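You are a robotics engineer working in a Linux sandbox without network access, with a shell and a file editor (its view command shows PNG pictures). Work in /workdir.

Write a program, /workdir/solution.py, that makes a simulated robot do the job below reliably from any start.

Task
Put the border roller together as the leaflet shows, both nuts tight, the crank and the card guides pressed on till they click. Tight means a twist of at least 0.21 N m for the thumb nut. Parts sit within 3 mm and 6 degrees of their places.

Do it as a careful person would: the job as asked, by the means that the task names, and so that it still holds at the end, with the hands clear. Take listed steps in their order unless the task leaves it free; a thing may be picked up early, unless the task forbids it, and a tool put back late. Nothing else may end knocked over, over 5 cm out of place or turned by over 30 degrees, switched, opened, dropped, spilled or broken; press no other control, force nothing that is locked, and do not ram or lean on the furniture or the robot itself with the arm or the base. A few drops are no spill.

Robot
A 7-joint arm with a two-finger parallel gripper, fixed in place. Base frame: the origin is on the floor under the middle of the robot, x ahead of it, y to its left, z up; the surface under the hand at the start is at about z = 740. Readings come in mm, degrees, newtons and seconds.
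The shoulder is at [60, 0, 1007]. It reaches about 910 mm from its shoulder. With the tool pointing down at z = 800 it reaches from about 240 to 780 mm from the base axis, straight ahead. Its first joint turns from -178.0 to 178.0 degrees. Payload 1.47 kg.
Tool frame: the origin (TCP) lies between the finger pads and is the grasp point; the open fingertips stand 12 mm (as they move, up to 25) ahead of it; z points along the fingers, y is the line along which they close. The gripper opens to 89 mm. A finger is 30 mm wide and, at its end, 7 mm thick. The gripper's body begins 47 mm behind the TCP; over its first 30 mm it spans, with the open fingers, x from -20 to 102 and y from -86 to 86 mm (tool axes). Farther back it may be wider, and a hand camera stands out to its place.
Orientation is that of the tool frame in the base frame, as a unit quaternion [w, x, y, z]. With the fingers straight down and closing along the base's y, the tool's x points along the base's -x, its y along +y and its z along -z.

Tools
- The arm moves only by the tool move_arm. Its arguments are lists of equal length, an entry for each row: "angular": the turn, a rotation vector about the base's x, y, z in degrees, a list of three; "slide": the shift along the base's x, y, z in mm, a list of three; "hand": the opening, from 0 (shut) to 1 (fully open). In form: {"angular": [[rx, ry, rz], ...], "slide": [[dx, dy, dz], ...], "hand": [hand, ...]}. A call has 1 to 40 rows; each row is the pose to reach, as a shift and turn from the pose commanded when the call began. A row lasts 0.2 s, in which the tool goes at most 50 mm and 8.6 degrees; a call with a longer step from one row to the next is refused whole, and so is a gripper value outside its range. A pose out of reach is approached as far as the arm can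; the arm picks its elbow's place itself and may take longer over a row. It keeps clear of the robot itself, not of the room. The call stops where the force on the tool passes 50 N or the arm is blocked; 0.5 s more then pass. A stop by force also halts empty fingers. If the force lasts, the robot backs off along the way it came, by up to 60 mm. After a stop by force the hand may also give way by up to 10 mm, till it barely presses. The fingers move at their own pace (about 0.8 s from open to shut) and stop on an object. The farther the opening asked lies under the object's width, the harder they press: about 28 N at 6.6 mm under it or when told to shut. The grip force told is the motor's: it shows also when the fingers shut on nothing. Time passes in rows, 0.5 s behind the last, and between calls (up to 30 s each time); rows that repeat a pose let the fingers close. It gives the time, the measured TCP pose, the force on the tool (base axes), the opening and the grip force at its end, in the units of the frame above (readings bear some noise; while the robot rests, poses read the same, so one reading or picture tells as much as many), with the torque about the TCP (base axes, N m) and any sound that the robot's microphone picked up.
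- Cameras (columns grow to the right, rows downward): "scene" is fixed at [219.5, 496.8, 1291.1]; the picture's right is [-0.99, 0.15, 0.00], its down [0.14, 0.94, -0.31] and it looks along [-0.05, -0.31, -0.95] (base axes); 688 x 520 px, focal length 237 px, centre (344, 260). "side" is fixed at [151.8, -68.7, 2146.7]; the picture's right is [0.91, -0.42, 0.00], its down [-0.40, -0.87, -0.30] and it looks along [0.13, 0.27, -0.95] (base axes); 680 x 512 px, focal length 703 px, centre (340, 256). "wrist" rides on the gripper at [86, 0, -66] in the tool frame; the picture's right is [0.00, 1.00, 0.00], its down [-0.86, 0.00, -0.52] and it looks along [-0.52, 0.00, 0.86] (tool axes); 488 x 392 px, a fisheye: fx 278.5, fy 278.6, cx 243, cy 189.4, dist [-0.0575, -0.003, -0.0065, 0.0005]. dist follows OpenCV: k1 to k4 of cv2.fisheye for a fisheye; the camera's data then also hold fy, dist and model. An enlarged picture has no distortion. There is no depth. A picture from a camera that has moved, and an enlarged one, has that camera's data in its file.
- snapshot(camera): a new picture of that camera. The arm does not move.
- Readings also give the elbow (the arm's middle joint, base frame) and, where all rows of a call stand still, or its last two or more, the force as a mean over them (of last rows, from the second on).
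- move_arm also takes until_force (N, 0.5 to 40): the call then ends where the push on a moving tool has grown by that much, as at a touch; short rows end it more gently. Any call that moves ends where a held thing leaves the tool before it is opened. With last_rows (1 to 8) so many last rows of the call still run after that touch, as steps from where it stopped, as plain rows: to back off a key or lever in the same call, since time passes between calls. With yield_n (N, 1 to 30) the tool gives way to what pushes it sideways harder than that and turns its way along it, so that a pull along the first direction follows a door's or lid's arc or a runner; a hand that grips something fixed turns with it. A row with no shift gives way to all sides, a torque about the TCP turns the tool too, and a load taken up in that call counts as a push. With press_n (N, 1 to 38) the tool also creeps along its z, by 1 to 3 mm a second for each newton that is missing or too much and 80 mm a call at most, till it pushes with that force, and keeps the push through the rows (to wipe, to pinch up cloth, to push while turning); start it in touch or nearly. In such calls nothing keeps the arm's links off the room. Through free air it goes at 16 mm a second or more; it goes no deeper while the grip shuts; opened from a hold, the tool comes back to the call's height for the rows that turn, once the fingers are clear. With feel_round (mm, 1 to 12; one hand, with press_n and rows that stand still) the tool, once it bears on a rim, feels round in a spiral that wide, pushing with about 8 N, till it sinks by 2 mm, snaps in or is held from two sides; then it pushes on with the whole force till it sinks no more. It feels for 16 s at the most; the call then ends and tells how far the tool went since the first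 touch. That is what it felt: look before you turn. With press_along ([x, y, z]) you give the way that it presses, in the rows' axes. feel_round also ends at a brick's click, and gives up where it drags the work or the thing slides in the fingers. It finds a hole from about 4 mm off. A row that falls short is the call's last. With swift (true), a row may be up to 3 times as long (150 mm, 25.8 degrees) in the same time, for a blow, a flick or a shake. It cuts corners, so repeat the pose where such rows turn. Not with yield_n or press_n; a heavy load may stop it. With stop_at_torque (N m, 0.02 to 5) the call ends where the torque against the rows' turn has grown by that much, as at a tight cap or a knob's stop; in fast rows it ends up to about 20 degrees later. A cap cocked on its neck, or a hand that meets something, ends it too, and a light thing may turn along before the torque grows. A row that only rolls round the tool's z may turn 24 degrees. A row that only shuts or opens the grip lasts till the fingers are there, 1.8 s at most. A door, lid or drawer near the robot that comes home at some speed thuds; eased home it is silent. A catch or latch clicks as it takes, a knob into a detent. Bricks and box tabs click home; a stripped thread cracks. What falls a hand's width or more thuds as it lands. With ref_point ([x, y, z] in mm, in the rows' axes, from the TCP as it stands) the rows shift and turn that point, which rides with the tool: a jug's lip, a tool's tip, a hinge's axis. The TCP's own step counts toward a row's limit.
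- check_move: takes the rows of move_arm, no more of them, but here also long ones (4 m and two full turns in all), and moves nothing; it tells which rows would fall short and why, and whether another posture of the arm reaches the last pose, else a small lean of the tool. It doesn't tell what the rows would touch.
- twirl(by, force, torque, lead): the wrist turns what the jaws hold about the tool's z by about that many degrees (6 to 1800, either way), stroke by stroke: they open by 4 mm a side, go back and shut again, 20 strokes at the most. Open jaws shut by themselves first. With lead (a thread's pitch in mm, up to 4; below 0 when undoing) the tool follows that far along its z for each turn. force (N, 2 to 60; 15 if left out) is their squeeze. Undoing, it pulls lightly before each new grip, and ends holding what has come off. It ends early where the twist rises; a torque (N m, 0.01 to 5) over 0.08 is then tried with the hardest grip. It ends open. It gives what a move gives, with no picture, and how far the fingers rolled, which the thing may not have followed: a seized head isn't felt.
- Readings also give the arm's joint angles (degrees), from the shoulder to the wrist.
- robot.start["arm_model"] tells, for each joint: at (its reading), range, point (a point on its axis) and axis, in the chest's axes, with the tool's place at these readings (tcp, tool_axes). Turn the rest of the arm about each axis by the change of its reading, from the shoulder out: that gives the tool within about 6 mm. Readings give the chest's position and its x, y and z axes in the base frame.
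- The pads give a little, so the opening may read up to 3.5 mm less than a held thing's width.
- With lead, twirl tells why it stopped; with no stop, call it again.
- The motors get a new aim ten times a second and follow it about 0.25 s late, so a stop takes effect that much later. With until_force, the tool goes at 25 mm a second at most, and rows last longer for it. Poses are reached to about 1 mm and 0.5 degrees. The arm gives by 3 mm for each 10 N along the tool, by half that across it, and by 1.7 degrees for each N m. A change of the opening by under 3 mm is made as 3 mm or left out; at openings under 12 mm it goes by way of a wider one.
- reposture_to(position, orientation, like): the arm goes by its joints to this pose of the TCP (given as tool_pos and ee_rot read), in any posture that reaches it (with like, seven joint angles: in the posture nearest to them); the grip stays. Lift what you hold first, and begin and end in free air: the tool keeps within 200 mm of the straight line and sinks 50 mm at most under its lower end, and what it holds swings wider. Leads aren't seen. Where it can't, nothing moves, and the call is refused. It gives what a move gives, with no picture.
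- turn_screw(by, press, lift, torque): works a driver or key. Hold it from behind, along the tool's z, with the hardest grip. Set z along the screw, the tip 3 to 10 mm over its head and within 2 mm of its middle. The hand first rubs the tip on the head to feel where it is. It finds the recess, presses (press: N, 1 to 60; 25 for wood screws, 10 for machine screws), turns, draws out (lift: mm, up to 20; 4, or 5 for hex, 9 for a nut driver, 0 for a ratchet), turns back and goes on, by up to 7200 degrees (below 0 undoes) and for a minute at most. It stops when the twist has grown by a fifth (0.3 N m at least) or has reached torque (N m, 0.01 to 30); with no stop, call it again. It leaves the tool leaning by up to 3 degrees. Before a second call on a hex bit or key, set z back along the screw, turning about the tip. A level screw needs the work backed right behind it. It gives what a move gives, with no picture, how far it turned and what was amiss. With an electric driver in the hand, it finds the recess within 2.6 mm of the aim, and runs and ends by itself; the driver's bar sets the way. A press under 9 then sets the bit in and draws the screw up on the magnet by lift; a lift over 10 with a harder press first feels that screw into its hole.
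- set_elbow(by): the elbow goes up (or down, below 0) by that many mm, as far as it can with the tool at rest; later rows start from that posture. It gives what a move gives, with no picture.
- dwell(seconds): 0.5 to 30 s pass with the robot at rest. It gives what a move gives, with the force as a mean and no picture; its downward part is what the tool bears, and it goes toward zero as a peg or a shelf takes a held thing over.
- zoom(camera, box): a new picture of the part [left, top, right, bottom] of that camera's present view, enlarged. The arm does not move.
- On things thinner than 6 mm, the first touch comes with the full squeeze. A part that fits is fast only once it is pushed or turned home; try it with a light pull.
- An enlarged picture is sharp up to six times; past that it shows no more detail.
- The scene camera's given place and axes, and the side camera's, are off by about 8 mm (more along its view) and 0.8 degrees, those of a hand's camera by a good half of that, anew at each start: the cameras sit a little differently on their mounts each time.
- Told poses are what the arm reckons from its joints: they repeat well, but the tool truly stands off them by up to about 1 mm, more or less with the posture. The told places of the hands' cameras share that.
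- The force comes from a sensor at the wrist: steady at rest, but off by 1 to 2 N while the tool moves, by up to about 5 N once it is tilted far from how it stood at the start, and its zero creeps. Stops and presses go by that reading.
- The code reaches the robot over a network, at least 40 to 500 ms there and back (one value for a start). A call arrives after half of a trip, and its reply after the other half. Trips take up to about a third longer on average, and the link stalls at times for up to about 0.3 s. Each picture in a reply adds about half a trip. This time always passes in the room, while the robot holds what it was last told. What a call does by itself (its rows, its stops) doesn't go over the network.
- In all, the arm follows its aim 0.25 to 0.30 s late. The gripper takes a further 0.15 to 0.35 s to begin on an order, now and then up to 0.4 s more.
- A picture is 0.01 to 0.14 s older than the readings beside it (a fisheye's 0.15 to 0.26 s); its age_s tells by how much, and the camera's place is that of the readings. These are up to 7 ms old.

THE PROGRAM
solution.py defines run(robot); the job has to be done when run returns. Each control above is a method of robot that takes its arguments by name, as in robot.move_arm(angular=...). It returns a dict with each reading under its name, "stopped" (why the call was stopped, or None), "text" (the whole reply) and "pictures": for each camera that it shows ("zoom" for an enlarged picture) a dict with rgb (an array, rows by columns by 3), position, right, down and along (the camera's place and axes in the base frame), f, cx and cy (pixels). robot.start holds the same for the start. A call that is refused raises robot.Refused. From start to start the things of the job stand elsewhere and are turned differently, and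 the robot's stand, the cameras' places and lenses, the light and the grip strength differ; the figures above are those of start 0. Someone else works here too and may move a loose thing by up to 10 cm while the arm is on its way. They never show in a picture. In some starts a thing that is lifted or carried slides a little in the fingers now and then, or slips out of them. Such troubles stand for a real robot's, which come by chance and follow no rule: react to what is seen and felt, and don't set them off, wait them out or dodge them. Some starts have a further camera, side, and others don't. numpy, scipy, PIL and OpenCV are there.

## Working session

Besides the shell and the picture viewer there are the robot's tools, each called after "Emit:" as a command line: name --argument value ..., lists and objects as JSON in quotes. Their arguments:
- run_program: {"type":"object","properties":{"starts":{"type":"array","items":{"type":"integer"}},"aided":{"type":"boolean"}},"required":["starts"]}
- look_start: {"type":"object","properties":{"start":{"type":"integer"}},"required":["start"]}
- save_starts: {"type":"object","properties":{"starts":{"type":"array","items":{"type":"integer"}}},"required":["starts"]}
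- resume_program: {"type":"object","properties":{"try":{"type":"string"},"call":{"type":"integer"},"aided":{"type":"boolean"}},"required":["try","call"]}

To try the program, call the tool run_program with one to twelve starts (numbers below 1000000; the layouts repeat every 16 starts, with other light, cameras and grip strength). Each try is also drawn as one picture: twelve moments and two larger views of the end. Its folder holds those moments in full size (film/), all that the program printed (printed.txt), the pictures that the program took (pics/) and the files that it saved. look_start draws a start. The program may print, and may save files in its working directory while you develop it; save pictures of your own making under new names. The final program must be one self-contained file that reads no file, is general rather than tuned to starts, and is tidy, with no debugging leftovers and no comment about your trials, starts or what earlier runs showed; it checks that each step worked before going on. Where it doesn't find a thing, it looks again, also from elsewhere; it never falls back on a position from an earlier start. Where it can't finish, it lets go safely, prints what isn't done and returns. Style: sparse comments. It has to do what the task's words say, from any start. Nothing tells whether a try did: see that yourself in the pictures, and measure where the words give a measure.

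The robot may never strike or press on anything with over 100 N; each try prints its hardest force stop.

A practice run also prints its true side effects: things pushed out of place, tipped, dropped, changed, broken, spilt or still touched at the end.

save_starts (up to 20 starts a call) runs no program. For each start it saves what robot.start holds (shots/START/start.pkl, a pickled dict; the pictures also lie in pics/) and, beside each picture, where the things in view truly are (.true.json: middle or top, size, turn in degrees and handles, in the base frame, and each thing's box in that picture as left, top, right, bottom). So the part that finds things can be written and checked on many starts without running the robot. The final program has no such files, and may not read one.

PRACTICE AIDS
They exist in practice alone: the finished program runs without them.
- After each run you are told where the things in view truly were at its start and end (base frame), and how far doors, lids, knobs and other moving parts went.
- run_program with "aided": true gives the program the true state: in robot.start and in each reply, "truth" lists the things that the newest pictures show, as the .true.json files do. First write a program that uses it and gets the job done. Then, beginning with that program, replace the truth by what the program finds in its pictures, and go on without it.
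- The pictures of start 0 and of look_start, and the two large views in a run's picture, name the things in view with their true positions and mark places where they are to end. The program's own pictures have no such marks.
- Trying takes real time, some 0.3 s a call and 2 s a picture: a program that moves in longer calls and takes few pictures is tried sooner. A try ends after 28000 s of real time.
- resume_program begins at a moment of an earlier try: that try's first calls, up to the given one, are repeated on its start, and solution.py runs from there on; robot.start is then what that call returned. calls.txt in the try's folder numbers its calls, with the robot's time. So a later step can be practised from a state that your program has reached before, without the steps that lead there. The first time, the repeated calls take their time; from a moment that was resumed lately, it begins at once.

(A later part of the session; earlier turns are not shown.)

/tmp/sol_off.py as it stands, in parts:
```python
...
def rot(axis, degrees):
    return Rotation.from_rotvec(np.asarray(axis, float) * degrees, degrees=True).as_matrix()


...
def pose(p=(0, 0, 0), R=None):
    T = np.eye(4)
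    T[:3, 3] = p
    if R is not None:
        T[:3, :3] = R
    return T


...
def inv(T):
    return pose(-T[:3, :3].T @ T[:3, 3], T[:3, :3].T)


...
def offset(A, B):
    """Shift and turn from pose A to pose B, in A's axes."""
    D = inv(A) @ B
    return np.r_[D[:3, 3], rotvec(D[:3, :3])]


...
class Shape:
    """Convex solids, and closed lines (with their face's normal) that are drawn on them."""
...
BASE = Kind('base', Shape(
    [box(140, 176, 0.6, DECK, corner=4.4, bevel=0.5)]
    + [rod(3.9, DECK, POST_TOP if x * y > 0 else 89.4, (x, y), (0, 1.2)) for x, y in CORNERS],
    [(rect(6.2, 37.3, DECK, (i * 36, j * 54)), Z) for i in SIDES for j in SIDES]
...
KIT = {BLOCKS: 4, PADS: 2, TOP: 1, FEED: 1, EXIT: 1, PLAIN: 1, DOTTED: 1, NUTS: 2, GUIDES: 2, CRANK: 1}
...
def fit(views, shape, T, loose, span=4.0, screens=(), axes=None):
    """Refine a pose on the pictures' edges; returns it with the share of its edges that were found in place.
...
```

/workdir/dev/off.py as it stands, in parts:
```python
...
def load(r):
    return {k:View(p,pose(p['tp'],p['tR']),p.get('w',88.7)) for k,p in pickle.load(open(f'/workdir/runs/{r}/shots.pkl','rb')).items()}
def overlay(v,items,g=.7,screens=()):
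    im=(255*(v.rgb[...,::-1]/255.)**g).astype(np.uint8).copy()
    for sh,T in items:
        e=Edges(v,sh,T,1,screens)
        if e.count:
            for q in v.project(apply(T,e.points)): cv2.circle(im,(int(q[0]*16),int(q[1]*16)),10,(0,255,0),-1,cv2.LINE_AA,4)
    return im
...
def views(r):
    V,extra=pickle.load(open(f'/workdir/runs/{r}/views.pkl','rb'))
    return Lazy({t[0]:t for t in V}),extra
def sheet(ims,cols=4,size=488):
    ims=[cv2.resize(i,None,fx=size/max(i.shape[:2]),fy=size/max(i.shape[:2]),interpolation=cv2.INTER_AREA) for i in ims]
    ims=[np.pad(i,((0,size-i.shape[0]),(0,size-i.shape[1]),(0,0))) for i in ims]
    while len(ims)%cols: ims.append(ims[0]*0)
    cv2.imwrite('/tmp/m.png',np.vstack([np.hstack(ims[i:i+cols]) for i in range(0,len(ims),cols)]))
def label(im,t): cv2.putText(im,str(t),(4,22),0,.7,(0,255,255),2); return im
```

Emit:
run_program --starts '[1,7,9,15,12,14]'

```text
start 1: the program ran to its end; ended at 1377 s after 617 calls; force stops 0; side effects: none; picture: runs/021_start1/film.png
truly, at the start (base frame, mm): roller base middle [376.0, 348.0, 798.0], turned -45.0 degrees; bearing block middle [271.0, 442.0, 759.0], turned -80.0 degrees; bearing block middle [140.0, 609.0, 759.0], turned 59.0 degrees; bearing block middle [67.0, 413.0, 759.0], turned -156.0 degrees; bearing block middle [190.0, 421.0, 759.0], turned -128.0 degrees; pressure pad middle [314.0, 168.0, 750.0], turned -69.0 degrees; pressure pad middle [492.0, 78.0, 750.0], turned 138.0 degrees; plain roller middle [520.0, 138.0, 766.0], turned 45.0 degrees; dotted roller middle [568.0, 175.0, 766.0], turned 45.0 degrees; feed table middle [253.0, 269.0, 766.0], turned 107.0 degrees; exit table middle [53.0, 552.0, 763.0], turned 135.0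 degrees; top bridge middle [259.0, 606.0, 752.0], turned -28.0 degrees; card guide middle [611.0, 306.0, 753.0], turned 123.0 degrees; card guide middle [367.0, 467.0, 753.0], turned -69.0 degrees; thumb nut middle [465.0, 21.0, 755.0], turned 161.0 degrees; thumb nut middle [588.0, -19.0, 749.0], turned 74.0 degrees
truly, at the end (base frame, mm): roller base middle [376.0, 347.0, 798.0], turned -46.0 degrees; bearing block middle [414.0, 308.0, 777.0], turned -46.0 degrees; bearing block middle [415.0, 308.0, 804.0], turned -46.0 degrees; bearing block middle [338.0, 386.0, 777.0], turned 134.0 degrees; bearing block middle [338.0, 386.0, 804.0], turned -46.0 degrees; pressure pad middle [414.0, 307.0, 821.0], turned 134.0 degrees; pressure pad middle [337.0, 386.0, 821.0], turned 134.0 degrees; plain roller middle [376.0, 348.0, 785.0], turned 44.0 degrees; dotted roller middle [381.0, 341.0, 811.0], turned -136.0 degrees; feed table middle [337.0, 309.0, 777.0], turned 134.0 degrees; exit table middle [414.0, 385.0, 777.0], turned -46.0 degrees; top bridge middle [376.0, 346.0, 831.0], turned -46.0 degrees; card guide middle [354.0, 292.0, 803.0], turned 43.0 degrees; card guide middle [321.0, 327.0, 803.0], turned 42.0 degrees; thumb nut middle [426.0, 319.0, 846.0], turned 36.0 degrees; thumb nut middle [325.0, 374.0, 846.0], turned 54.0 degrees
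DONE

start 7: the program ran to its end; ended at 1321 s after 558 calls; force stops 0; side effects: none; picture: runs/021_start7/film.png
truly, at the start (base frame, mm): roller base middle [434.0, 183.0, 798.0], turned 9.0 degrees; bearing block middle [270.0, 246.0, 759.0], turned -45.0 degrees; bearing block middle [388.0, 397.0, 759.0], turned 23.0 degrees; bearing block middle [244.0, 378.0, 759.0], turned -138.0 degrees; bearing block middle [129.0, 365.0, 759.0], turned -125.0 degrees; pressure pad middle [517.0, 39.0, 750.0], turned 84.0 degrees; pressure pad middle [771.0, 55.0, 750.0], turned 156.0 degrees; plain roller middle [615.0, 26.0, 766.0], turned 45.0 degrees; dotted roller middle [663.0, 63.0, 766.0], turned 45.0 degrees; feed table middle [333.0, 325.0, 766.0], turned -45.0 degrees; exit table middle [145.0, 457.0, 763.0], turned 7.0 degrees; top bridge middle [290.0, 517.0, 752.0], turned 65.0 degrees; card guide middle [686.0, 225.0, 753.0], turned -148.0 degrees; card guide middle [540.0, 273.0, 753.0], turned -3.0 degrees; thumb nut middle [614.0, -164.0, 755.0], turned 103.0 degrees; thumb nut middle [672.0, -122.0, 755.0], turned 123.0 degrees
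truly, at the end (base frame, mm): roller base middle [434.0, 183.0, 798.0], turned 9.0 degrees; bearing block middle [489.0, 192.0, 804.0], turned 9.0 degrees; bearing block middle [380.0, 174.0, 777.0], turned 10.0 degrees; bearing block middle [489.0, 192.0, 777.0], turned -171.0 degrees; bearing block middle [380.0, 174.0, 804.0], turned -170.0 degrees; pressure pad middle [488.0, 192.0, 821.0], turned 10.0 degrees; pressure pad middle [380.0, 174.0, 821.0], turned -172.0 degrees; plain roller middle [434.0, 183.0, 785.0], turned 100.0 degrees; dotted roller middle [442.0, 184.0, 811.0], turned -81.0 degrees; feed table middle [443.0, 130.0, 777.0], turned -171.0 degrees; exit table middle [425.0, 236.0, 777.0], turned 9.0 degrees; top bridge middle [434.0, 183.0, 831.0], turned 9.0 degrees; card guide middle [467.0, 134.0, 803.0], turned -2.0 degrees; card guide middle [419.0, 126.0, 803.0], turned 20.0 degrees; thumb nut middle [486.0, 209.0, 846.0], turned -14.0 degrees; thumb nut middle [383.0, 157.0, 846.0], turned -84.0 degrees
DONE

start 9: the program ran to its end; ended at 1310 s after 635 calls; force stops 0; side effects: none; picture: runs/021_start9/film.png
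truly, at the start (base frame, mm): roller base middle [430.0, 327.0, 798.0], turned -46.0 degrees; bearing block middle [243.0, 286.0, 759.0], turned -98.0 degrees; bearing block middle [145.0, 448.0, 759.0], turned 111.0 degrees; bearing block middle [193.0, 612.0, 759.0], turned -89.0 degrees; bearing block middle [75.0, 431.0, 759.0], turned 70.0 degrees; pressure pad middle [402.0, 121.0, 750.0], turned -83.0 degrees; pressure pad middle [628.0, 8.0, 750.0], turned -152.0 degrees; plain roller middle [570.0, 115.0, 766.0], turned 44.0 degrees; dotted roller middle [619.0, 150.0, 766.0], turned 44.0 degrees; feed table middle [320.0, 222.0, 766.0], turned 137.0 degrees; exit table middle [128.0, 554.0, 763.0], turned 160.0 degrees; top bridge middle [255.0, 411.0, 752.0], turned -13.0 degrees; card guide middle [649.0, 318.0, 753.0], turned -49.0 degrees; card guide middle [640.0, 264.0, 753.0], turned 58.0 degrees; thumb nut middle [570.0, 37.0, 755.0], turned -2.0 degrees; thumb nut middle [743.0, 114.0, 755.0], turned 107.0 degrees
truly, at the end (base frame, mm): roller base middle [428.0, 327.0, 798.0], turned -45.0 degrees; bearing block middle [467.0, 288.0, 777.0], turned -45.0 degrees; bearing block middle [390.0, 366.0, 804.0], turned -45.0 degrees; bearing block middle [390.0, 366.0, 777.0], turned -45.0 degrees; bearing block middle [468.0, 288.0, 804.0], turned -45.0 degrees; pressure pad middle [390.0, 366.0, 821.0], turned 135.0 degrees; pressure pad middle [467.0, 288.0, 821.0], turned 135.0 degrees; plain roller middle [429.0, 327.0, 785.0], turned 45.0 degrees; dotted roller middle [434.0, 321.0, 811.0], turned -135.0 degrees; feed table middle [390.0, 289.0, 777.0], turned 135.0 degrees; exit table middle [467.0, 365.0, 777.0], turned 135.0 degrees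; top bridge middle [429.0, 327.0, 831.0], turned 135.0 degrees; card guide middle [373.0, 306.0, 803.0], turned 28.0 degrees; card guide middle [407.0, 272.0, 803.0], turned 43.0 degrees; thumb nut middle [479.0, 300.0, 846.0], turned -15.0 degrees; thumb nut middle [378.0, 354.0, 846.0], turned 20.0 degrees
DONE

start 15: the program ran to its end; ended at 679 s after 360 calls; force stops 0; side effects: none; picture: runs/021_start15/film.png
truly, at the start (base frame, mm): roller base middle [513.0, 298.0, 798.0], turned -80.0 degrees; bearing block middle [593.0, 540.0, 759.0], turned -116.0 degrees; bearing block middle [307.0, 516.0, 759.0], turned 31.0 degrees; bearing block middle [187.0, 550.0, 758.0], turned 161.0 degrees; bearing block middle [366.0, 635.0, 759.0], turned -59.0 degrees; pressure pad middle [703.0, 329.0, 750.0], turned -60.0 degrees; pressure pad middle [656.0, -11.0, 750.0], turned -176.0 degrees; plain roller middle [689.0, 144.0, 766.0], turned 42.0 degrees; dotted roller middle [739.0, 179.0, 766.0], turned 42.0 degrees; feed table middle [436.0, 477.0, 766.0], turned 102.0 degrees; exit table middle [236.0, 689.0, 760.0], turned -144.0 degrees; top bridge middle [462.0, 580.0, 752.0], turned -48.0 degrees; card guide middle [654.0, 340.0, 753.0], turned 172.0 degrees; card guide middle [396.0, 385.0, 753.0], turned 17.0 degrees; thumb nut middle [814.0, 84.0, 755.0], turned 78.0 degrees; thumb nut middle [749.0, 42.0, 755.0], turned 54.0 degrees
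truly, at the end (base frame, mm): roller base middle [513.0, 298.0, 798.0], turned -80.0 degrees; bearing block middle [523.0, 244.0, 777.0], turned -80.0 degrees; bearing block middle [503.0, 353.0, 777.0], turned 100.0 degrees; bearing block middle [186.0, 550.0, 757.0], turned 160.0 degrees; bearing block middle [366.0, 635.0, 759.0], turned -59.0 degrees; pressure pad middle [702.0, 331.0, 750.0], turned -66.0 degrees; pressure pad middle [656.0, -11.0, 750.0], turned -176.0 degrees; plain roller middle [513.0, 299.0, 785.0], turned 10.0 degrees; dotted roller middle [739.0, 178.0, 766.0], turned 42.0 degrees; feed table middle [461.0, 288.0, 777.0], turned -80.0 degrees; exit table middle [729.0, 300.0, 766.0], turned 19.0 degrees; top bridge middle [462.0, 580.0, 752.0], turned -48.0 degrees; card guide middle [654.0, 341.0, 753.0], turned 86.0 degrees; card guide middle [396.0, 386.0, 753.0], turned 102.0 degrees; thumb nut middle [814.0, 84.0, 755.0], turned 78.0 degrees; thumb nut middle [749.0, 42.0, 755.0], turned 54.0 degrees
FAILED 4 Stuck('no exit table is to be had')

start 12: the program ran to its end; ended at 806 s after 460 calls; force stops 0; side effects: none; picture: runs/021_start12/film.png
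truly, at the start (base frame, mm): roller base middle [507.0, 203.0, 798.0], turned -143.0 degrees; bearing block middle [430.0, 82.0, 759.0], turned 59.0 degrees; bearing block middle [276.0, 405.0, 759.0], turned -151.0 degrees; bearing block middle [155.0, 313.0, 759.0], turned -38.0 degrees; bearing block middle [193.0, 432.0, 759.0], turned -141.0 degrees; pressure pad middle [231.0, 223.0, 750.0], turned -160.0 degrees; pressure pad middle [695.0, -109.0, 750.0], turned 179.0 degrees; plain roller middle [611.0, 16.0, 766.0], turned 43.0 degrees; dotted roller middle [661.0, 51.0, 766.0], turned 43.0 degrees; feed table middle [331.0, 317.0, 766.0], turned -126.0 degrees; exit table middle [236.0, 488.0, 766.0], turned 78.0 degrees; top bridge middle [406.0, 456.0, 752.0], turned -6.0 degrees; card guide middle [413.0, 157.0, 753.0], turned 71.0 degrees; card guide middle [339.0, 101.0, 753.0], turned 106.0 degrees; thumb nut middle [714.0, 63.0, 755.0], turned 43.0 degrees; thumb nut middle [771.0, -30.0, 755.0], turned -119.0 degrees
truly, at the end (base frame, mm): roller base middle [507.0, 203.0, 798.0], turned -143.0 degrees; bearing block middle [464.0, 170.0, 777.0], turned 38.0 degrees; bearing block middle [550.0, 237.0, 804.0], turned -142.0 degrees; bearing block middle [160.0, 320.0, 771.0], turned -31.0 degrees; bearing block middle [551.0, 237.0, 777.0], turned -143.0 degrees; pressure pad middle [232.0, 223.0, 750.0], turned -160.0 degrees; pressure pad middle [695.0, -109.0, 750.0], turned 179.0 degrees; plain roller middle [508.0, 203.0, 785.0], turned -52.0 degrees; dotted roller middle [660.0, 51.0, 766.0], turned 43.0 degrees; feed table middle [474.0, 246.0, 777.0], turned -143.0 degrees; exit table middle [540.0, 160.0, 777.0], turned 37.0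 degrees; top bridge middle [406.0, 456.0, 752.0], turned -6.0 degrees; card guide middle [493.0, 261.0, 803.0], turned 47.0 degrees; card guide middle [455.0, 232.0, 803.0], turned 22.0 degrees; thumb nut middle [714.0, 63.0, 755.0], turned 43.0 degrees; thumb nut middle [771.0, -30.0, 755.0], turned -119.0 degrees
FAILED 8 Stuck('no bearing block is to be had')

start 14: the program ran to its end; ended at 997 s after 511 calls; force stops 0; side effects: none; picture: runs/021_start14/film.png
truly, at the start (base frame, mm): roller base middle [264.0, 445.0, 798.0], turned -48.0 degrees; bearing block middle [274.0, 596.0, 759.0], turned -53.0 degrees; bearing block middle [-6.0, 487.0, 759.0], turned 90.0 degrees; bearing block middle [25.0, 572.0, 759.0], turned 46.0 degrees; bearing block middle [-31.0, 550.0, 759.0], turned 74.0 degrees; pressure pad middle [314.0, 235.0, 750.0], turned -170.0 degrees; pressure pad middle [617.0, 347.0, 750.0], turned 168.0 degrees; plain roller middle [399.0, 230.0, 766.0], turned 42.0 degrees; dotted roller middle [449.0, 264.0, 766.0], turned 42.0 degrees; feed table middle [168.0, 535.0, 766.0], turned -30.0 degrees; exit table middle [-91.0, 632.0, 763.0], turned 101.0 degrees; top bridge middle [95.0, 696.0, 752.0], turned -36.0 degrees; card guide middle [410.0, 528.0, 753.0], turned -46.0 degrees; card guide middle [153.0, 309.0, 753.0], turned 62.0 degrees; thumb nut middle [346.0, 90.0, 755.0], turned -48.0 degrees; thumb nut middle [472.0, 110.0, 755.0], turned 176.0 degrees
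truly, at the end (base frame, mm): roller base middle [264.0, 445.0, 798.0], turned -48.0 degrees; bearing block middle [227.0, 486.0, 777.0], turned 133.0 degrees; bearing block middle [-6.0, 487.0, 759.0], turned 90.0 degrees; bearing block middle [302.0, 405.0, 777.0], turned -47.0 degrees; bearing block middle [-31.0, 550.0, 759.0], turned 74.0 degrees; pressure pad middle [314.0, 235.0, 750.0], turned -170.0 degrees; pressure pad middle [617.0, 347.0, 750.0], turned 168.0 degrees; plain roller middle [264.0, 446.0, 785.0], turned -137.0 degrees; dotted roller middle [449.0, 264.0, 766.0], turned 43.0 degrees; feed table middle [224.0, 409.0, 777.0], turned 132.0 degrees; exit table middle [304.0, 482.0, 777.0], turned 132.0 degrees; top bridge middle [95.0, 696.0, 752.0], turned -36.0 degrees; card guide middle [411.0, 528.0, 753.0], turned -5.0 degrees; card guide middle [208.0, 427.0, 803.0], turned 2.0 degrees; thumb nut middle [346.0, 90.0, 755.0], turned -48.0 degrees; thumb nut middle [472.0, 110.0, 755.0], turned 176.0 degrees
FAILED 6 Stuck('no card guide is to be had')
```

```bash
cd /workdir/runs; F='MISHAP|STOP|HEARD|moved|no gr|touched|REFUSED|stub'; for s in 1 7 9; do echo == $s; grep -E "$F" 021_start$s/log.txt | cut -c1-120 | head -6; done; for p in "15 4" "12 8" "14 6"; do set -- $p; echo == $1; grep -A40 "STEP $2 " 021_start$1/log.txt | sed '/Traceback/,$d' | cut -c1-125 | head -22; done; grep -E "$F" 021_start12/log.txt | cut -c1-120 | head -5
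```

```text
== 1
   474 moved? 0.32 [ 1.55 -1.03 -0.04  0.01  0.03  0.49]
== 7
   130 moved? 0.32 [ 0.32  1.21  0.   -0.02 -0.01  0.14]
   311 moved? 0.36 [ 2.89 -1.46 -0.11  0.01 -0.31  4.91]
   350 touched 3.83
== 9
   411 moved? 0.4 [ 2.08 -0.79 -0.01 -0.   -0.01  0.88]
   561 MISHAP the thumb nut is not tight 10 ['fasten', 'tighten']
== 15
STEP 4 exit table 186 39
   191 examine exit table [0.82, 0.82] (3, 0.0002824094290964792) [236.41 688.94 759.92]
   196 take False lean 65 0.78 [-0.08  0.36 -0.   -0.   -0.    0.07] [236.26 689.28 759.93]
   200 gripped 36.0 [-0.3  -0.05  0.43 -0.09 -0.06 -0.13]
   205 held [ 0.09  0.09 -0.14  0.    0.32  0.25] 0.76 [ 0.13 -0.4  -0.18 -0.14  0.32  0.46]
   207 laid 0.46
   213 examine exit table [0.66, 0.66] (1, 0.0006058280576433655) [299.06 440.23 786.67]
   219 take False lean 60 0.55 [-0.02  0.35  0.15 -0.1  -0.   -0.01] [298.65 440.29 786.67]
   224 gripped 44.1 [ 0.44 -0.15  0.68 -0.05 -0.3   0.06]
   230 held [ 0.01 -0.1  -0.04 -0.    0.08 -0.03] 0.3 [ -4.52  -0.12   1.3    0.13 -10.96  -0.36]
   231 laid 18.33
   231 MISHAP the place for laying the part down is taken 13 ['mount', 'fetch', 'lay_down']
   236 base 0.9 [-0.06  0.16  0.    0.   -0.   -0.04]
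   240 held [-0.05 -0.07  0.04 -0.    0.01 -0.01] 0.34 [ -3.59   0.4    0.2    0.2  -10.29  -0.49]
   241 laid 21.0
   241 MISHAP the place for laying the part down is taken 13 ['recover', 'put_aside', 'lay_down']
   247 base 0.93 [ 0.2  -0.06  0.01  0.   -0.    0.02]
   251 held [-0.02  0.1  -0.02 -0.    0.08  0.03] 0.28 [ -4.14  -0.12   0.98   0.13 -10.43  -0.45]
   252 laid 21.3
   252 MISHAP the place for laying the part down is taken 13 ['recover', 'put_aside', 'lay_down']
   258 base 0.93 [ 0.23  0.31  0.01  0.   -0.    0.  ]
   262 held [ 0.08  0.08 -0.01  0.   -0.02 -0.02] 0.27 [-3.89  0.36  1.03  0.04 12.91 -0.07]
== 12
STEP 8 bearing block 368 58
   373 examine bearing block [0.85, 0.86] (2, 0.00015909539855389883) [159.24 320.28 771.12]
   373 no grasp
== 14
STEP 6 card guide 358 80
   362 examine card guide [0.99, 0.99] (0, 3.115981406865207e-05) [410.46 527.44 752.75]
   367 take False lean 10 1.0 [0.01 0.86 1.24 1.41 0.02 0.  ] [411.29 528.61 752.75]
   370 touched 11.43
   378 examine card guide [0.99, 0.99] (0, 2.9365345670993478e-05) [410.76 527.94 752.75]
   383 take False lean 10 1.0 [0.01 0.67 0.54 1.27 0.01 0.  ] [411.36 528.43 752.75]
   386 touched 11.73
   479 examine card guide [0.54, 0.99] (0, 2.7079568232672354e-05) [410.62 527.74 752.74]
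   484 take False lean 45 0.97 [ 0.01  0.05 -0.4   0.55  0.    0.  ] [410.59 527.34 752.75]
   488 touched 11.3
   496 examine card guide [0.99, 0.99] (0, 2.1983635233495318e-05) [410.27 527.84 752.75]
   501 take False lean 5 1.0 [ 0.01  1.16  0.67  1.14  0.01 -0.  ] [411.39 528.41 752.76]
   505 touched 9.91
   88 STOP move_arm stopped in row 4: the held thing left the tool; the commanded pose is now the measured one [169.0, 3
   88 MISHAP the part slipped out of the fingers 31 ['mount', 'fetch', 'lay_down', 'travel', 'go', 'line', 'rows', 'call
   105 moved? 0.11 [ 2.31 -2.91  0.    0.    0.   -0.82]
   373 no grasp
```

```bash
cd /workdir/dev; grep -B7 -A12 "^   561 MISHAP" ../runs/021_start9/log.txt | cut -c1-170 | grep -vE "held|base|hover"; rm -f /tmp/m.png; cat > /tmp/d.py <<'E'
import sys; sys.path.insert(0,'/workdir/dev')
from bench import *
K={k.name:k for k in [*KIT,BASE]}; ims=[]
for r,ns in (('021_start15',(213,219,230)),('021_start14',(362,367,375))):
    V,ex=views(r); N=pickle.load(open(f'/workdir/runs/{r}/notes.pkl','rb')); st=pickle.load(open(f'/workdir/runs/{r}/state4.pkl','rb'))
    for n in ns:
        n=min(m for m in V if m>=n)
        ims.append(label(overlay(V[n],[(K[a].shape,T) for a,q,T,tag in N if n in q]+[(LEAFLET,ex[1])]+[(Shape(c),np.eye(4)) for c in st['clutter']]),n))
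sheet(ims,6,300)
E
python3 /tmp/d.py
```

```text
   546 twirl 3.21 fingers rolled: 980.0 | strokes: 6 {'fingers rolled': 980.0, 'strokes': 6}
   547 twirl 0.51 fingers rolled: 900.0 | strokes: 6 {'fingers rolled': 900.0, 'strokes': 6}
   548 twirl 0.81 fingers rolled: 283.0 | strokes: 4 | stopped: the twist at the wrist rose to the torque asked for {'fingers rolled': 283.0, 'strokes': 4}
   551 sits None 0.97 1.0 [-0.95 -2.42  0.72] 0.4
   554 sits 140 0.99 1.0 [-0.83 -2.08  1.14] 0.47
   557 sits 230 0.97 0.98 [-1.58 -2.02  0.53] 0.64
   561 sits 40 1.0 1.0 [-1.35 -2.3   0.29] 0.46
   561 MISHAP the thumb nut is not tight 10 ['fasten', 'tighten']
   568 sits 140 0.98 1.0 [ 0.95 -0.55 -0.01] 1.0
   572 twirl 5.21 fingers rolled: 0.0 | strokes: 2 | stopped: the twist at the wrist rose to the torque asked for {'fingers rolled': 0.0, 'strokes': 2}
   575 sits None 1.0 1.0 [ 1.14 -0.7   0.18] 0.59
STEP 14 thumb nut 575 65
   579 examine thumb nut [0.94, 0.94, 0.94] (0, 6.613302226726415e-06) [570.88  37.43 755.17]
   583 take True lean 0 0.86 [-0.31 -0.29  0.    0.    0.    1.4 ] [570.58  37.15 755.18]
   588 gripped 29.6 [ 0.19 -0.62 -0.19 -0.   -0.   -0.05]
   596 seat -1.05 [-1.9 -1.1  5.3] []
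```

View /tmp/m.png

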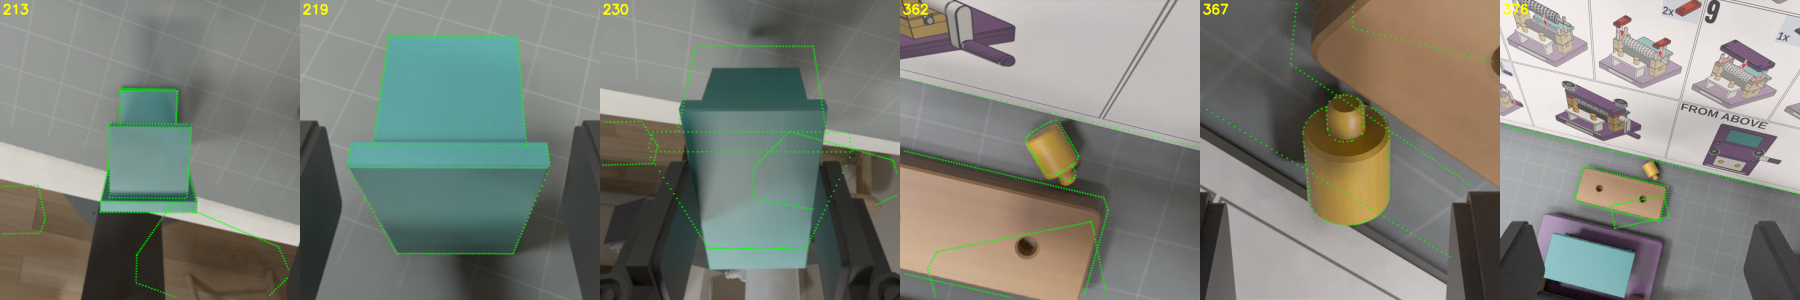

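```bash
cd /workdir/dev; cat > /tmp/d.py <<'E'
import sys; sys.path.insert(0,'/workdir/dev')
from bench import *
r='021_start15'; V,ex=views(r); N=pickle.load(open(f'/workdir/runs/{r}/notes.pkl','rb'))
for n in (230,240):
    T=[T for a,q,T,tag in N if n in q][0]; v=V[n]; print(inv(v.tool)@T, v.tool[:3,2], v.tool[:3,0])
    res=[]
    for tilt in range(-75,76,15):
      for sh in (0*X,7*X,-7*X,7*Z):
        axes=v.tool@pose([0,0,20]); moved=axes@pose(sh,rot(Y,tilt))
        f=fit([v],EXIT.shape,moved@inv(axes)@T,(4,1,4,.3,8,.5),5,axes=moved); res.append((f[1],tilt,offset(axes,f[0]@inv(T)@axes)))
    print(sorted(res,key=lambda f:-f[0])[:3])
E
python3 /tmp/d.py | cut -c1-300; awk '$1+0>=224 && $1+0<=231' ../runs/021_start15/calls.txt | tr '\n' ';'
```

```text
[[ 0.92  0.   -0.38 16.59]
 [ 0.   -1.   -0.   -0.05]
 [-0.38  0.   -0.92 46.7 ]
 [ 0.    0.    0.    1.  ]] [-0.19 -0.33 -0.92] [ 0.47  0.8  -0.39]
[(0.46785714285714286, -15, array([ -2.65,  -0.3 ,   1.85,   0.13, -14.37,  -0.32])), (0.4444444444444444, 45, array([ 1.9 , -0.13,  3.21,  0.09, 42.27, -0.16])), (0.44029850746268656, -30, array([ -8.3 ,  -0.14,   6.94,   0.09, -24.24,  -0.15]))]
[[ 0.92  0.   -0.38 16.5 ]
 [ 0.   -1.   -0.   -0.01]
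 [-0.38  0.   -0.92 46.79]
 [ 0.    0.    0.    1.  ]] [-0.43  0.75 -0.5 ] [-0.25  0.43  0.87]
[(0.578125, -15, array([ -9.83,   0.51,   6.81,   0.17, -15.21,  -0.59])), (0.4339622641509434, 45, array([-1.08,  0.13,  1.64,  0.17, 37.86, -0.34])), (0.43272727272727274, -15, array([ -2.12,  -0.25,   1.18,   0.18, -13.86,  -0.65]))]
224 418.7 s move_arm;225 420.9 s move_arm;226 423.1 s move_arm;227 425.5 s reposture_to;228 427.9 s reposture_to;229 429.7 s move_arm;230 430.0 s zoom;231 432.7 s move_arm;
```

```bash
cd /workdir/dev && wc -l p*.py dbg.py t_2.py && cat go.sh mk.sh ed.py && cat p1_geom.py p2_parts.py
```

```text
   221 p1_geom.py
   177 p2_parts.py
   205 p3_vis.py
   182 p4_find.py
   197 p5_arm.py
   258 p6_bench.py
   359 p7_hand.py
   322 p8_job.py
    50 dbg.py
    21 t_2.py
  1992 total
#!/bin/bash
# go.sh [run step]
cd /workdir/dev
if [ -n "$1" ]; then sed -i "1s/.*/RESUME=('$1',$2)/" t_2.py; grep "STEP $2 " ../runs/$1/log.txt; else sed -i "1s/.*/RESUME=None/" t_2.py; fi
./mk.sh p[1-9]_*.py dbg.py t_2.py; cd /workdir; python3 -c "import solution"
#!/bin/bash
# mk.sh parts... -> solution.py
cd /workdir/dev; python3 - "$@" <<'P'
import sys
open('/workdir/solution.py','w').write('\n\n\n'.join(open(f).read().strip('\n') for f in sys.argv[1:])+'\n')
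P
def sub(f,pairs):
    s=open(f).read()
    for a,b in pairs:
        if isinstance(a,tuple):
            i=s.index(a[0]); j=s.index(a[1],i) if a[1] else len(s); s=s[:i]+b+s[j:]
        else:
            assert a in s,(f,a); s=s.replace(a,b)
    open(f,'w').write(s)
"""Assembles the border roller.

Every part is a small 3-D model that is matched to the hand camera's pictures: on the table, in the
fingers and in its place. Lengths are in mm, angles in degrees, poses are 4 x 4 matrices.
"""
from dataclasses import dataclass
from functools import cached_property, lru_cache
from itertools import product

import cv2
import numpy as np
from scipy.optimize import least_squares
from scipy.spatial import ConvexHull
from scipy.spatial.transform import Rotation

X, Y, Z = np.eye(3)


# ---------------------------------------------------------------- poses

def unit(v):
    return v / np.maximum(np.linalg.norm(v, axis=-1, keepdims=True), 1e-12)


def rot(axis, degrees):
    return Rotation.from_rotvec(np.asarray(axis, float) * degrees, degrees=True).as_matrix()


def rotvec(R):
    return Rotation.from_matrix(R).as_rotvec(degrees=True)


def pose(p=(0, 0, 0), R=None):
    T = np.eye(4)
    T[:3, 3] = p
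    if R is not None:
        T[:3, :3] = R
    return T


def turn(axis, degrees):
    return pose(R=rot(axis, degrees))


def inv(T):
    return pose(-T[:3, :3].T @ T[:3, 3], T[:3, :3].T)


def apply(T, points):
    return np.asarray(points, float) @ T[:3, :3].T + T[:3, 3]


def step(d):
    """The pose of a small shift (mm) and turn (degrees)."""
    return pose(d[:3], rot(d[3:], 1))


def offset(A, B):
    """Shift and turn from pose A to pose B, in A's axes."""
    D = inv(A) @ B
    return np.r_[D[:3, 3], rotvec(D[:3, :3])]


def heading(v):
    return float(np.degrees(np.arctan2(v[1], v[0])))


def wrap(a):
    return (a + 180) % 360 - 180


def angle(a, b):
    return float(np.degrees(np.arccos(np.clip(unit(a) @ unit(b), -1, 1))))


def reach(A, B):
    return float(np.linalg.norm(A[:3, 3] - B[:3, 3]))


def apart(A, B):
    return reach(A, B), float(np.linalg.norm(offset(A, B)[3:]))


def shifted(T, by):
    return pose(T[:3, 3] + by, T[:3, :3])


def between(A, B, t):
    return pose(A[:3, 3] + t * (B[:3, 3] - A[:3, 3]), rot(rotvec(B[:3, :3] @ A[:3, :3].T), t) @ A[:3, :3])


def swing(a, b):
    """The least rotation that takes direction a to direction b."""
    axis = np.cross(a, b)
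    if np.linalg.norm(axis) < 1e-6:
        axis = np.cross(a, Y if abs(a[1]) < 0.9 else X)
    return rot(unit(axis), angle(a, b))


def about(point, R):
    return pose(point - R @ point, R)


# ---------------------------------------------------------------- shapes

def rect(w, d, z, at=(0, 0), corner=0.0):
    if not corner:
        return np.array([[at[0] + i * w / 2, at[1] + j * d / 2, z] for i, j in ((1, 1), (-1, 1), (-1, -1), (1, -1))])
    centres = rect(w - 2 * corner, d - 2 * corner, z, at)
    return np.array([c + corner * rot(Z, 90 * k + a)[:, 0] for k, c in enumerate(centres) for a in range(0, 91, 18)])


def ring(r, z, at=(0, 0), n=32):
    a = np.arange(n) * 2 * np.pi / n
    return np.c_[at[0] + r * np.cos(a), at[1] + r * np.sin(a), np.full(n, float(z))]


def box(w, d, z0, z1, at=(0, 0), corner=0.0, bevel=0.0):
    loops = [rect(w, d, z0, at, corner), rect(w, d, z1 - bevel, at, corner)]
    if bevel:
        loops.append(rect(w - 2 * bevel, d - 2 * bevel, z1, at, corner and corner - bevel))
    return np.vstack(loops)


def lathe(profile, at=(0, 0)):
    return np.vstack([ring(r, z, at) for r, z in profile])


def rod(r, z0, z1, at=(0, 0), bevels=(0, 0)):
    lo, hi = bevels
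    return lathe([(r - lo, z0)] * bool(lo) + [(r, z0 + lo), (r, z1 - hi)] + [(r - hi, z1)] * bool(hi), at)


def along_x(points):
    return points[:, [2, 0, 1]]


class Shape:
    """Convex solids, and closed lines (with their face's normal) that are drawn on them."""

    def __init__(self, solids, lines=(), creased=False):
        self.solids, self.lines, self.planes, edges, start = list(solids), list(lines), [], [], 0
        for points in solids:
            hull = ConvexHull(points)
            normals = hull.equations[:, :3]
            self.planes.append(np.unique(hull.equations.round(5), axis=0))
            for i, (corners, neighbours) in enumerate(zip(hull.simplices, hull.neighbors)):
                for k, j in enumerate(neighbours):
                    if j > i and normals[i] @ normals[j] < 0.9999:
                        edges.append((*(np.delete(corners, k) + start), *normals[i], *normals[j], 0))
            start += len(points)
        for points, normal in lines:
            n = len(points)
            edges += [(start + i, start + (i + 1) % n, *normal, *normal, 1) for i in range(n)]
            start += n
        self.vertices = np.vstack(list(solids) + [points for points, _ in lines])
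        edges = np.array(edges)
        self.ends, self.left, self.right = edges[:, :2].astype(int), edges[:, 2:5], edges[:, 5:8]
        self.drawn = edges[:, 8] > 0
        self.sharp = (np.einsum('ij,ij->i', self.left, self.right) < 0.5) & creased
        self.balls = [(s.mean(0), np.linalg.norm(s - s.mean(0), axis=1).max()) for s in solids]
        self.low, self.high = self.vertices.min(0), self.vertices.max(0)
        self.middle = (self.low + self.high) / 2
        self.radius = np.linalg.norm(self.vertices - self.middle, axis=1).max()

    @cached_property
    def skin(self):
        """Points all over the surface, about 3 mm apart (more on large things)."""
        pitch, points = max(3.0, self.radius / 36), []
        for solid in self.solids:
            for corners in solid[ConvexHull(solid).simplices]:
                n = int(np.ptp(corners, axis=0).max() * 1.5 / pitch) + 2
                a, b = np.triu_indices(n)
                points.append(np.c_[a, b - a, n - 1 - b] @ corners / (n - 1))
        points = np.vstack(points)
        return points[np.unique((points / pitch).round(), axis=0, return_index=True)[1]]

    @cached_property
    def seams(self):
        """For 16 stretches of each edge, whether two solids meet flush there, so that nothing shows."""
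        def inside(p):
            return np.any([(p @ planes[:, :3].T + planes[:, 3]).max(-1) < 0 for planes in self.planes], axis=0)

        points = np.linspace(*self.vertices[self.ends.T], 33, axis=1)[:, 1::2]
        left, right = 0.3 * self.left[:, None], 0.3 * self.right[:, None]
        covered = inside(points + left - right) | inside(points - left + right)
        return covered & ~inside(points + left + right) & ~self.drawn[:, None]

    def hides(self, eye, points, slack=0.3):
        """Which points lie behind this shape, seen from the eye (all in its own axes)."""
        hidden, rays = np.zeros(len(points), bool), unit(points - eye)
        for planes, (centre, radius) in zip(self.planes, self.balls):
            near = np.flatnonzero(((centre - eye) ** 2).sum() - (rays @ (centre - eye)) ** 2 < radius ** 2)
            gap = planes[:, :3] @ eye + planes[:, 3] + slack
            rate = (points[near] - eye) @ planes[:, :3].T
            t = -gap / np.where(np.abs(rate) < 1e-9, 1e-9, rate)
            hidden[near] |= np.where(rate < 0, t, 0).max(1) < np.where(rate >= 0, t, 1).min(1).clip(max=1)
        return hidden

    def touches(self, points, margin):
        points = points[((points > self.low - margin) & (points < self.high + margin)).all(1)]
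        for planes, (centre, radius) in zip(self.planes, self.balls):
            near = points[((points - centre) ** 2).sum(1) < (radius + margin) ** 2]
            if ((near @ planes[:, :3].T + planes[:, 3]).max(1) < margin).any():
                return True
        return False

    def outline(self, eye, spacing):
        """Evenly spread places on the edges that show from the eye: (edge, fraction along it)."""
        a, b = self.vertices[self.ends[:, 0]], self.vertices[self.ends[:, 1]]
        view = unit(eye - a)
        left, right = np.einsum('ij,ij->i', view, self.left), np.einsum('ij,ij->i', view, self.right)
        inner = (np.minimum(left, right) > 0.12) & (self.drawn | self.sharp)
        edges = np.flatnonzero((left * right < 0) | inner)
        length = np.linalg.norm(np.cross(b - a, view), axis=1)[edges]
        total = np.cumsum(length)
        s = np.arange(spacing / 2, total[-1], spacing)
        k = np.searchsorted(total, s)
        edges, t = edges[k], 1 - (total[k] - s) / length[k]
        real = ~self.seams[edges, (t * 16).astype(int).clip(0, 15)]
        return edges[real], t[real]
# ---------------------------------------------------------------- the kit

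SIDES = (-1, 1)
POST_X, POST_Y, POST_TOP = 55.0, 17.0, 105.0
DECK, BLOCK, NOTCH, PAD, BRIDGE, TABLE, SLOT = 18.0, 26.5, 15.0, 8.0, 12.0, 40.0, 7.0
MAT, CRADLE = 6.0, 7.5
LYING = (6, 6, 1.5, 2, 2, 8)


def finger_reach(width):
    """How far the fingertips stand ahead of the TCP."""
    return np.sqrt(55 ** 2 - (width / 2 - 8.9) ** 2) - 29.8


@lru_cache(None)
def hand_shape(width, whole):
    tip, solids = finger_reach(width), []
    for side in SIDES:
        for half, corners in (
                (15, [(0, 0), (7, 0), (7, 17), (0, 17)]),
                (15, [(0, 16), (13, 16), (14, 37), (0, 37)]),
                (18, [(2, 36), (15, 36), (46, 62), (52, 80), (36, 90), (-2, 72)])):
            solids.append(np.array([[x, side * (width / 2 + out), tip - back]
                                    for out, back in corners for x in (-half, half)]))
    if not whole:
        return Shape(solids + [box(70, 130, -120, -42)])
    solids += [np.vstack([rect(46, 100, -49), rect(58, 106, -85), rect(78, 96, -150)]),
               box(84, 112, -250, -150, corner=38), box(26, 46, -144, -83, (-45, 0)), box(36, 32, -96, -48, (87, 0)),
               np.vstack([rect(24, 14, -75, (84, 0)), rect(24, 14, -132, (38, 0))])]
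    return Shape(solids)


def hand(width, whole=True):
    """The gripper at an opening: whole, or only what can hide things from its camera."""
    return hand_shape(round(width), whole)


def grip_pose(point, closing, approach, width, depth, aside=0.0):
    """The tool pose that has `point` at `depth` behind the fingertips and `aside` of the pads' middle."""
    R = np.column_stack([np.cross(closing, approach), closing, approach])
    return pose(np.asarray(point, float) - R @ [aside, 0, finger_reach(width) - depth], R)


def patch(*ranges):
    return np.array(list(product(*(np.linspace(a, b, int((b - a) / 1.5) + 1) for a, b in ranges))))


class Kind:
    """A kind of part.

    rests: the directions that can point up when it lies still, the one that it is taken from first.
    faces: (closing axis, width, points between the two faces) for any grip that only moves it.
    grips: (point, closing axis, approach, width, depth) for the grips that it is mounted with.
    """

    def __init__(self, name, shape, colour, rests, faces=(), grips=(), mirror=True, spin=None, coloured=None):
        self.name, self.shape, self.colour, self.faces, self.spin = name, shape, colour, faces, spin
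        self.coloured = shape if coloured is None else Shape([shape.solids[coloured]])
        self.twins = [np.eye(4), turn(Z, 180)] if mirror else [np.eye(4)]
        normals = -ConvexHull(np.vstack(shape.solids)).equations[:, :3]
        ups = [up if spin is not None else normals[(normals @ up).argmax()] for up in rests]
        self.rests = [swing(up, Z) for up in ups]
        self.grips = [(grip_pose(point, side * closing, approach, width, depth), width)
                      for point, closing, approach, width, depth in grips for side in SIDES]

    def lookalikes(self):
        """Sets of moves that lead to poses whose outline is easily taken for the true one's."""
        if self.spin is None or not self.spin[0]:
            return []
        return [[pose(shift * Y, rot(Z, yaw)) for shift, yaw in product((0, -3, 3), (0, -4, 4))],
                [pose(shift * X) for shift in (0, -7, 7)]]

    def tidy(self, T):
        """The same placing, with a round part spun so that its y axis lies level."""
        if self.spin is None or abs(T[2, :3] @ self.spin) > 0.9:
            return T
        up = T[2, :3] - self.spin * (T[2, :3] @ self.spin)
        wanted = Z if self.spin[0] else X
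        return T @ turn(self.spin, np.degrees(np.arctan2(np.cross(wanted, up) @ self.spin, wanted @ up)))

    def variants(self, T):
        T = self.tidy(T)
        if self.spin is not None and abs(T[2, :3] @ self.spin) > 0.9:
            return [T @ turn(self.spin, a) for a in range(0, 360, 20)]
        return [T @ S for S in self.twins]

    def rest_of(self, T):
        """The nearest rest, the twin of the pose that is nearest to it, and the tilt from it."""
        tilt, rest, k = min((angle((self.tidy(T) @ S)[2, :3], R[2]), i, k)
                            for i, R in enumerate(self.rests) for k, S in enumerate(self.twins))
        return rest, self.tidy(T) @ self.twins[k], tilt

    def lying(self, rest, yaw, place):
        """The pose at rest with the part's middle over a place on a surface."""
        R = rot(Z, yaw) @ self.rests[rest]
        middle = R @ self.shape.middle
        return pose(np.asarray(place) - [middle[0], middle[1], (self.shape.vertices @ R[2]).min()], R)

    def middle(self, T):
        return apply(T, self.shape.middle)

    def bottom(self, T):
        return apply(T, self.shape.vertices)[:, 2].min()

    def miss(self, T, goal):
        """The distance and angle between two poses, symmetry aside."""
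        if self.spin is None:
            return min(((reach(T, goal), apart(T @ S, goal)[1]) for S in self.twins), key=lambda m: m[1])
        return reach(T, goal), min(angle((T @ S)[:3, :3] @ self.spin, goal[:3, :3] @ self.spin) for S in self.twins)


def holes(radius, z, places):
    return [(ring(radius, z, at), Z) for at in places]


def table_kind(name, colour, lines):
    solids = [box(86, 44, TABLE - 5.1, TABLE)] + [box(5, 36.2, 0, TABLE - 5.1, (i * 36, 0)) for i in SIDES]
    faces = [(Y, 44, patch((-20, 20), (0, 0), (34.5, 40))), (X, 77, patch((0, 0), (-18, 18), (0, 30)))]
    faces += [(Y, 36, patch((i * 36 - 2.5, i * 36 + 2.5), (0, 0), (0, 30))) for i in SIDES]
    return Kind(name, Shape(solids, lines, creased=True), colour, [Z, X + 0.13 * Z, Y + 0.11 * Z, -Z], faces,
                [((0, 0, TABLE), Y, -Z, 44, 9)])


def roller_kind(name, colour, long):
    solids = [rod(13, -46, 46, bevels=(0.8, 0.8)), rod(5, -64, 64, bevels=(0.5, 0.5))] + [rod(3.9, 64, 81, bevels=(0, 1.2))] * long
    return Kind(name, Shape([along_x(s) for s in solids]), colour, [Z], [(Y, 26, patch((-25, 25), (0, 0), (0, 0)))],
                [((0, 0, 0), Y, -Z, 26, 7)], mirror=not long, spin=X, coloured=0)


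POSTS = [(0, j * POST_Y) for j in SIDES]
CORNERS = [(i * POST_X, j * POST_Y) for i in SIDES for j in SIDES]
GUIDE_HOLES = [(i * 24, 0) for i in SIDES]

BASE = Kind('base', Shape(
    [box(140, 176, 0.6, DECK, corner=4.4, bevel=0.5)]
    + [rod(3.9, DECK, POST_TOP if x * y > 0 else 89.4, (x, y), (0, 1.2)) for x, y in CORNERS],
    [(rect(6.2, 37.3, DECK, (i * 36, j * 54)), Z) for i in SIDES for j in SIDES]
    + [(rect(120.4, 5.2, DECK + 0.2, (0, -82.6)), Z)]), 'purple lilac', [Z], mirror=False, coloured=0)
BLOCKS = Kind('bearing block', Shape(
    [box(16.2, 50.2, 0, NOTCH)] + [box(16.2, 19.7, NOTCH, 25, (0, j * 15.25)) for j in SIDES],
    holes(4.5, 25, POSTS)), 'yellow brass', [Z, X, Y, -Z],
    [(Y, 50, patch((-8, 8), (0, 0), (0, 26))), (X, 16, patch((0, 0), (-25, 25), (0, 26)))],
    [((0, 0, BLOCK), Y, -Z, 50, 8.5)])
PADS = Kind('pressure pad', Shape([box(16, 50, 0, PAD, bevel=1)], holes(4.4, PAD - 1, POSTS)), 'red', [Z, X],
            [(Y, 50, patch((-8, 8), (0, 0), (0, 7))), (X, 16, patch((0, 0), (-25, 25), (0, 7)))],
            [((0, 0, PAD), Y, -Z, 50, 6.5)])
TOP = Kind('top bridge', Shape([box(130, 50, 0, BRIDGE, corner=4.3, bevel=1.1)], holes(4.5, BRIDGE - 1.1, CORNERS)),
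           'purple lilac', [Z], [(Y, 50, patch((-25, 25), (0, 0), (0, 11)))], [((0, 0, BRIDGE), Y, -Z, 50, 9.5)])
FEED = table_kind('feed table', 'white chalk', holes(3.2, TABLE, GUIDE_HOLES))
EXIT = table_kind('exit table', 'teal aqua', [])
PLAIN = roller_kind('plain roller', 'black soot', False)
DOTTED = roller_kind('dotted roller', 'dotted', True)
NUTS = Kind('thumb nut', Shape([rod(8.5, 0, 8.3), rod(15.25, 8.3, 18.3, bevels=(1.4, 1.4))], holes(4.75, 18.3, [(0, 0)])),
            'black knob', [Z, X, -Z], [(Y, 30, patch((0, 0), (0, 0), (9, 17)))], [((0, 0, 18), Y, -Z, 30, 10)],
            mirror=False, spin=Z)
GUIDES = Kind('card guide', Shape([rod(6.92, 0, 15.9, bevels=(0.5, 0.5)), rod(2.9, -5.7, 0, bevels=(1, 0))]), 'yellow', [X, -Z],
              [(Y, 14, patch((0, 0), (0, 0), (0.7, 15.3))), (Z, 22, patch((-3, 3), (-3, 3), (5.1, 5.1)))],
              mirror=False, spin=Z)
GUIDES.grips = [(grip_pose((-5.5, 0, 10.5), -Y, rot(Y, -65) @ -X, 14, 0, -15), 14)]
CRANK = Kind('crank', Shape(
    [along_x(s) for s in (rod(9, 0, 16), np.vstack([rod(9, 16, 23), rod(8.9, 16, 23, (40, 0))]),
                          rod(8.9, 23, 55, (40, 0), (0, 2)))], [(along_x(ring(4.3, 0)), -X)]),
    'purple lilac', [Z, -Z], [(Y, 58, patch((10, 32), (20, 20), (0, 0)))],
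    [((26, 20, 0), Y, side * Z, 58, 6.5) for side in SIDES], mirror=False, coloured=2)

KIT = {BLOCKS: 4, PADS: 2, TOP: 1, FEED: 1, EXIT: 1, PLAIN: 1, DOTTED: 1, NUTS: 2, GUIDES: 2, CRANK: 1}
LEAFLET = Shape([np.array([[i * 222, y, z] for i in SIDES for y, z in ((-6, 0), (146, 265), (200, 0))])])


class Thing:
    def __init__(self, kind, T, merit=0.0):
        self.kind, self.T, self.merit = kind, T, merit
        self.sure, self.felt = True, -np.inf

    @property
    def middle(self):
        return self.kind.middle(self.T)
```

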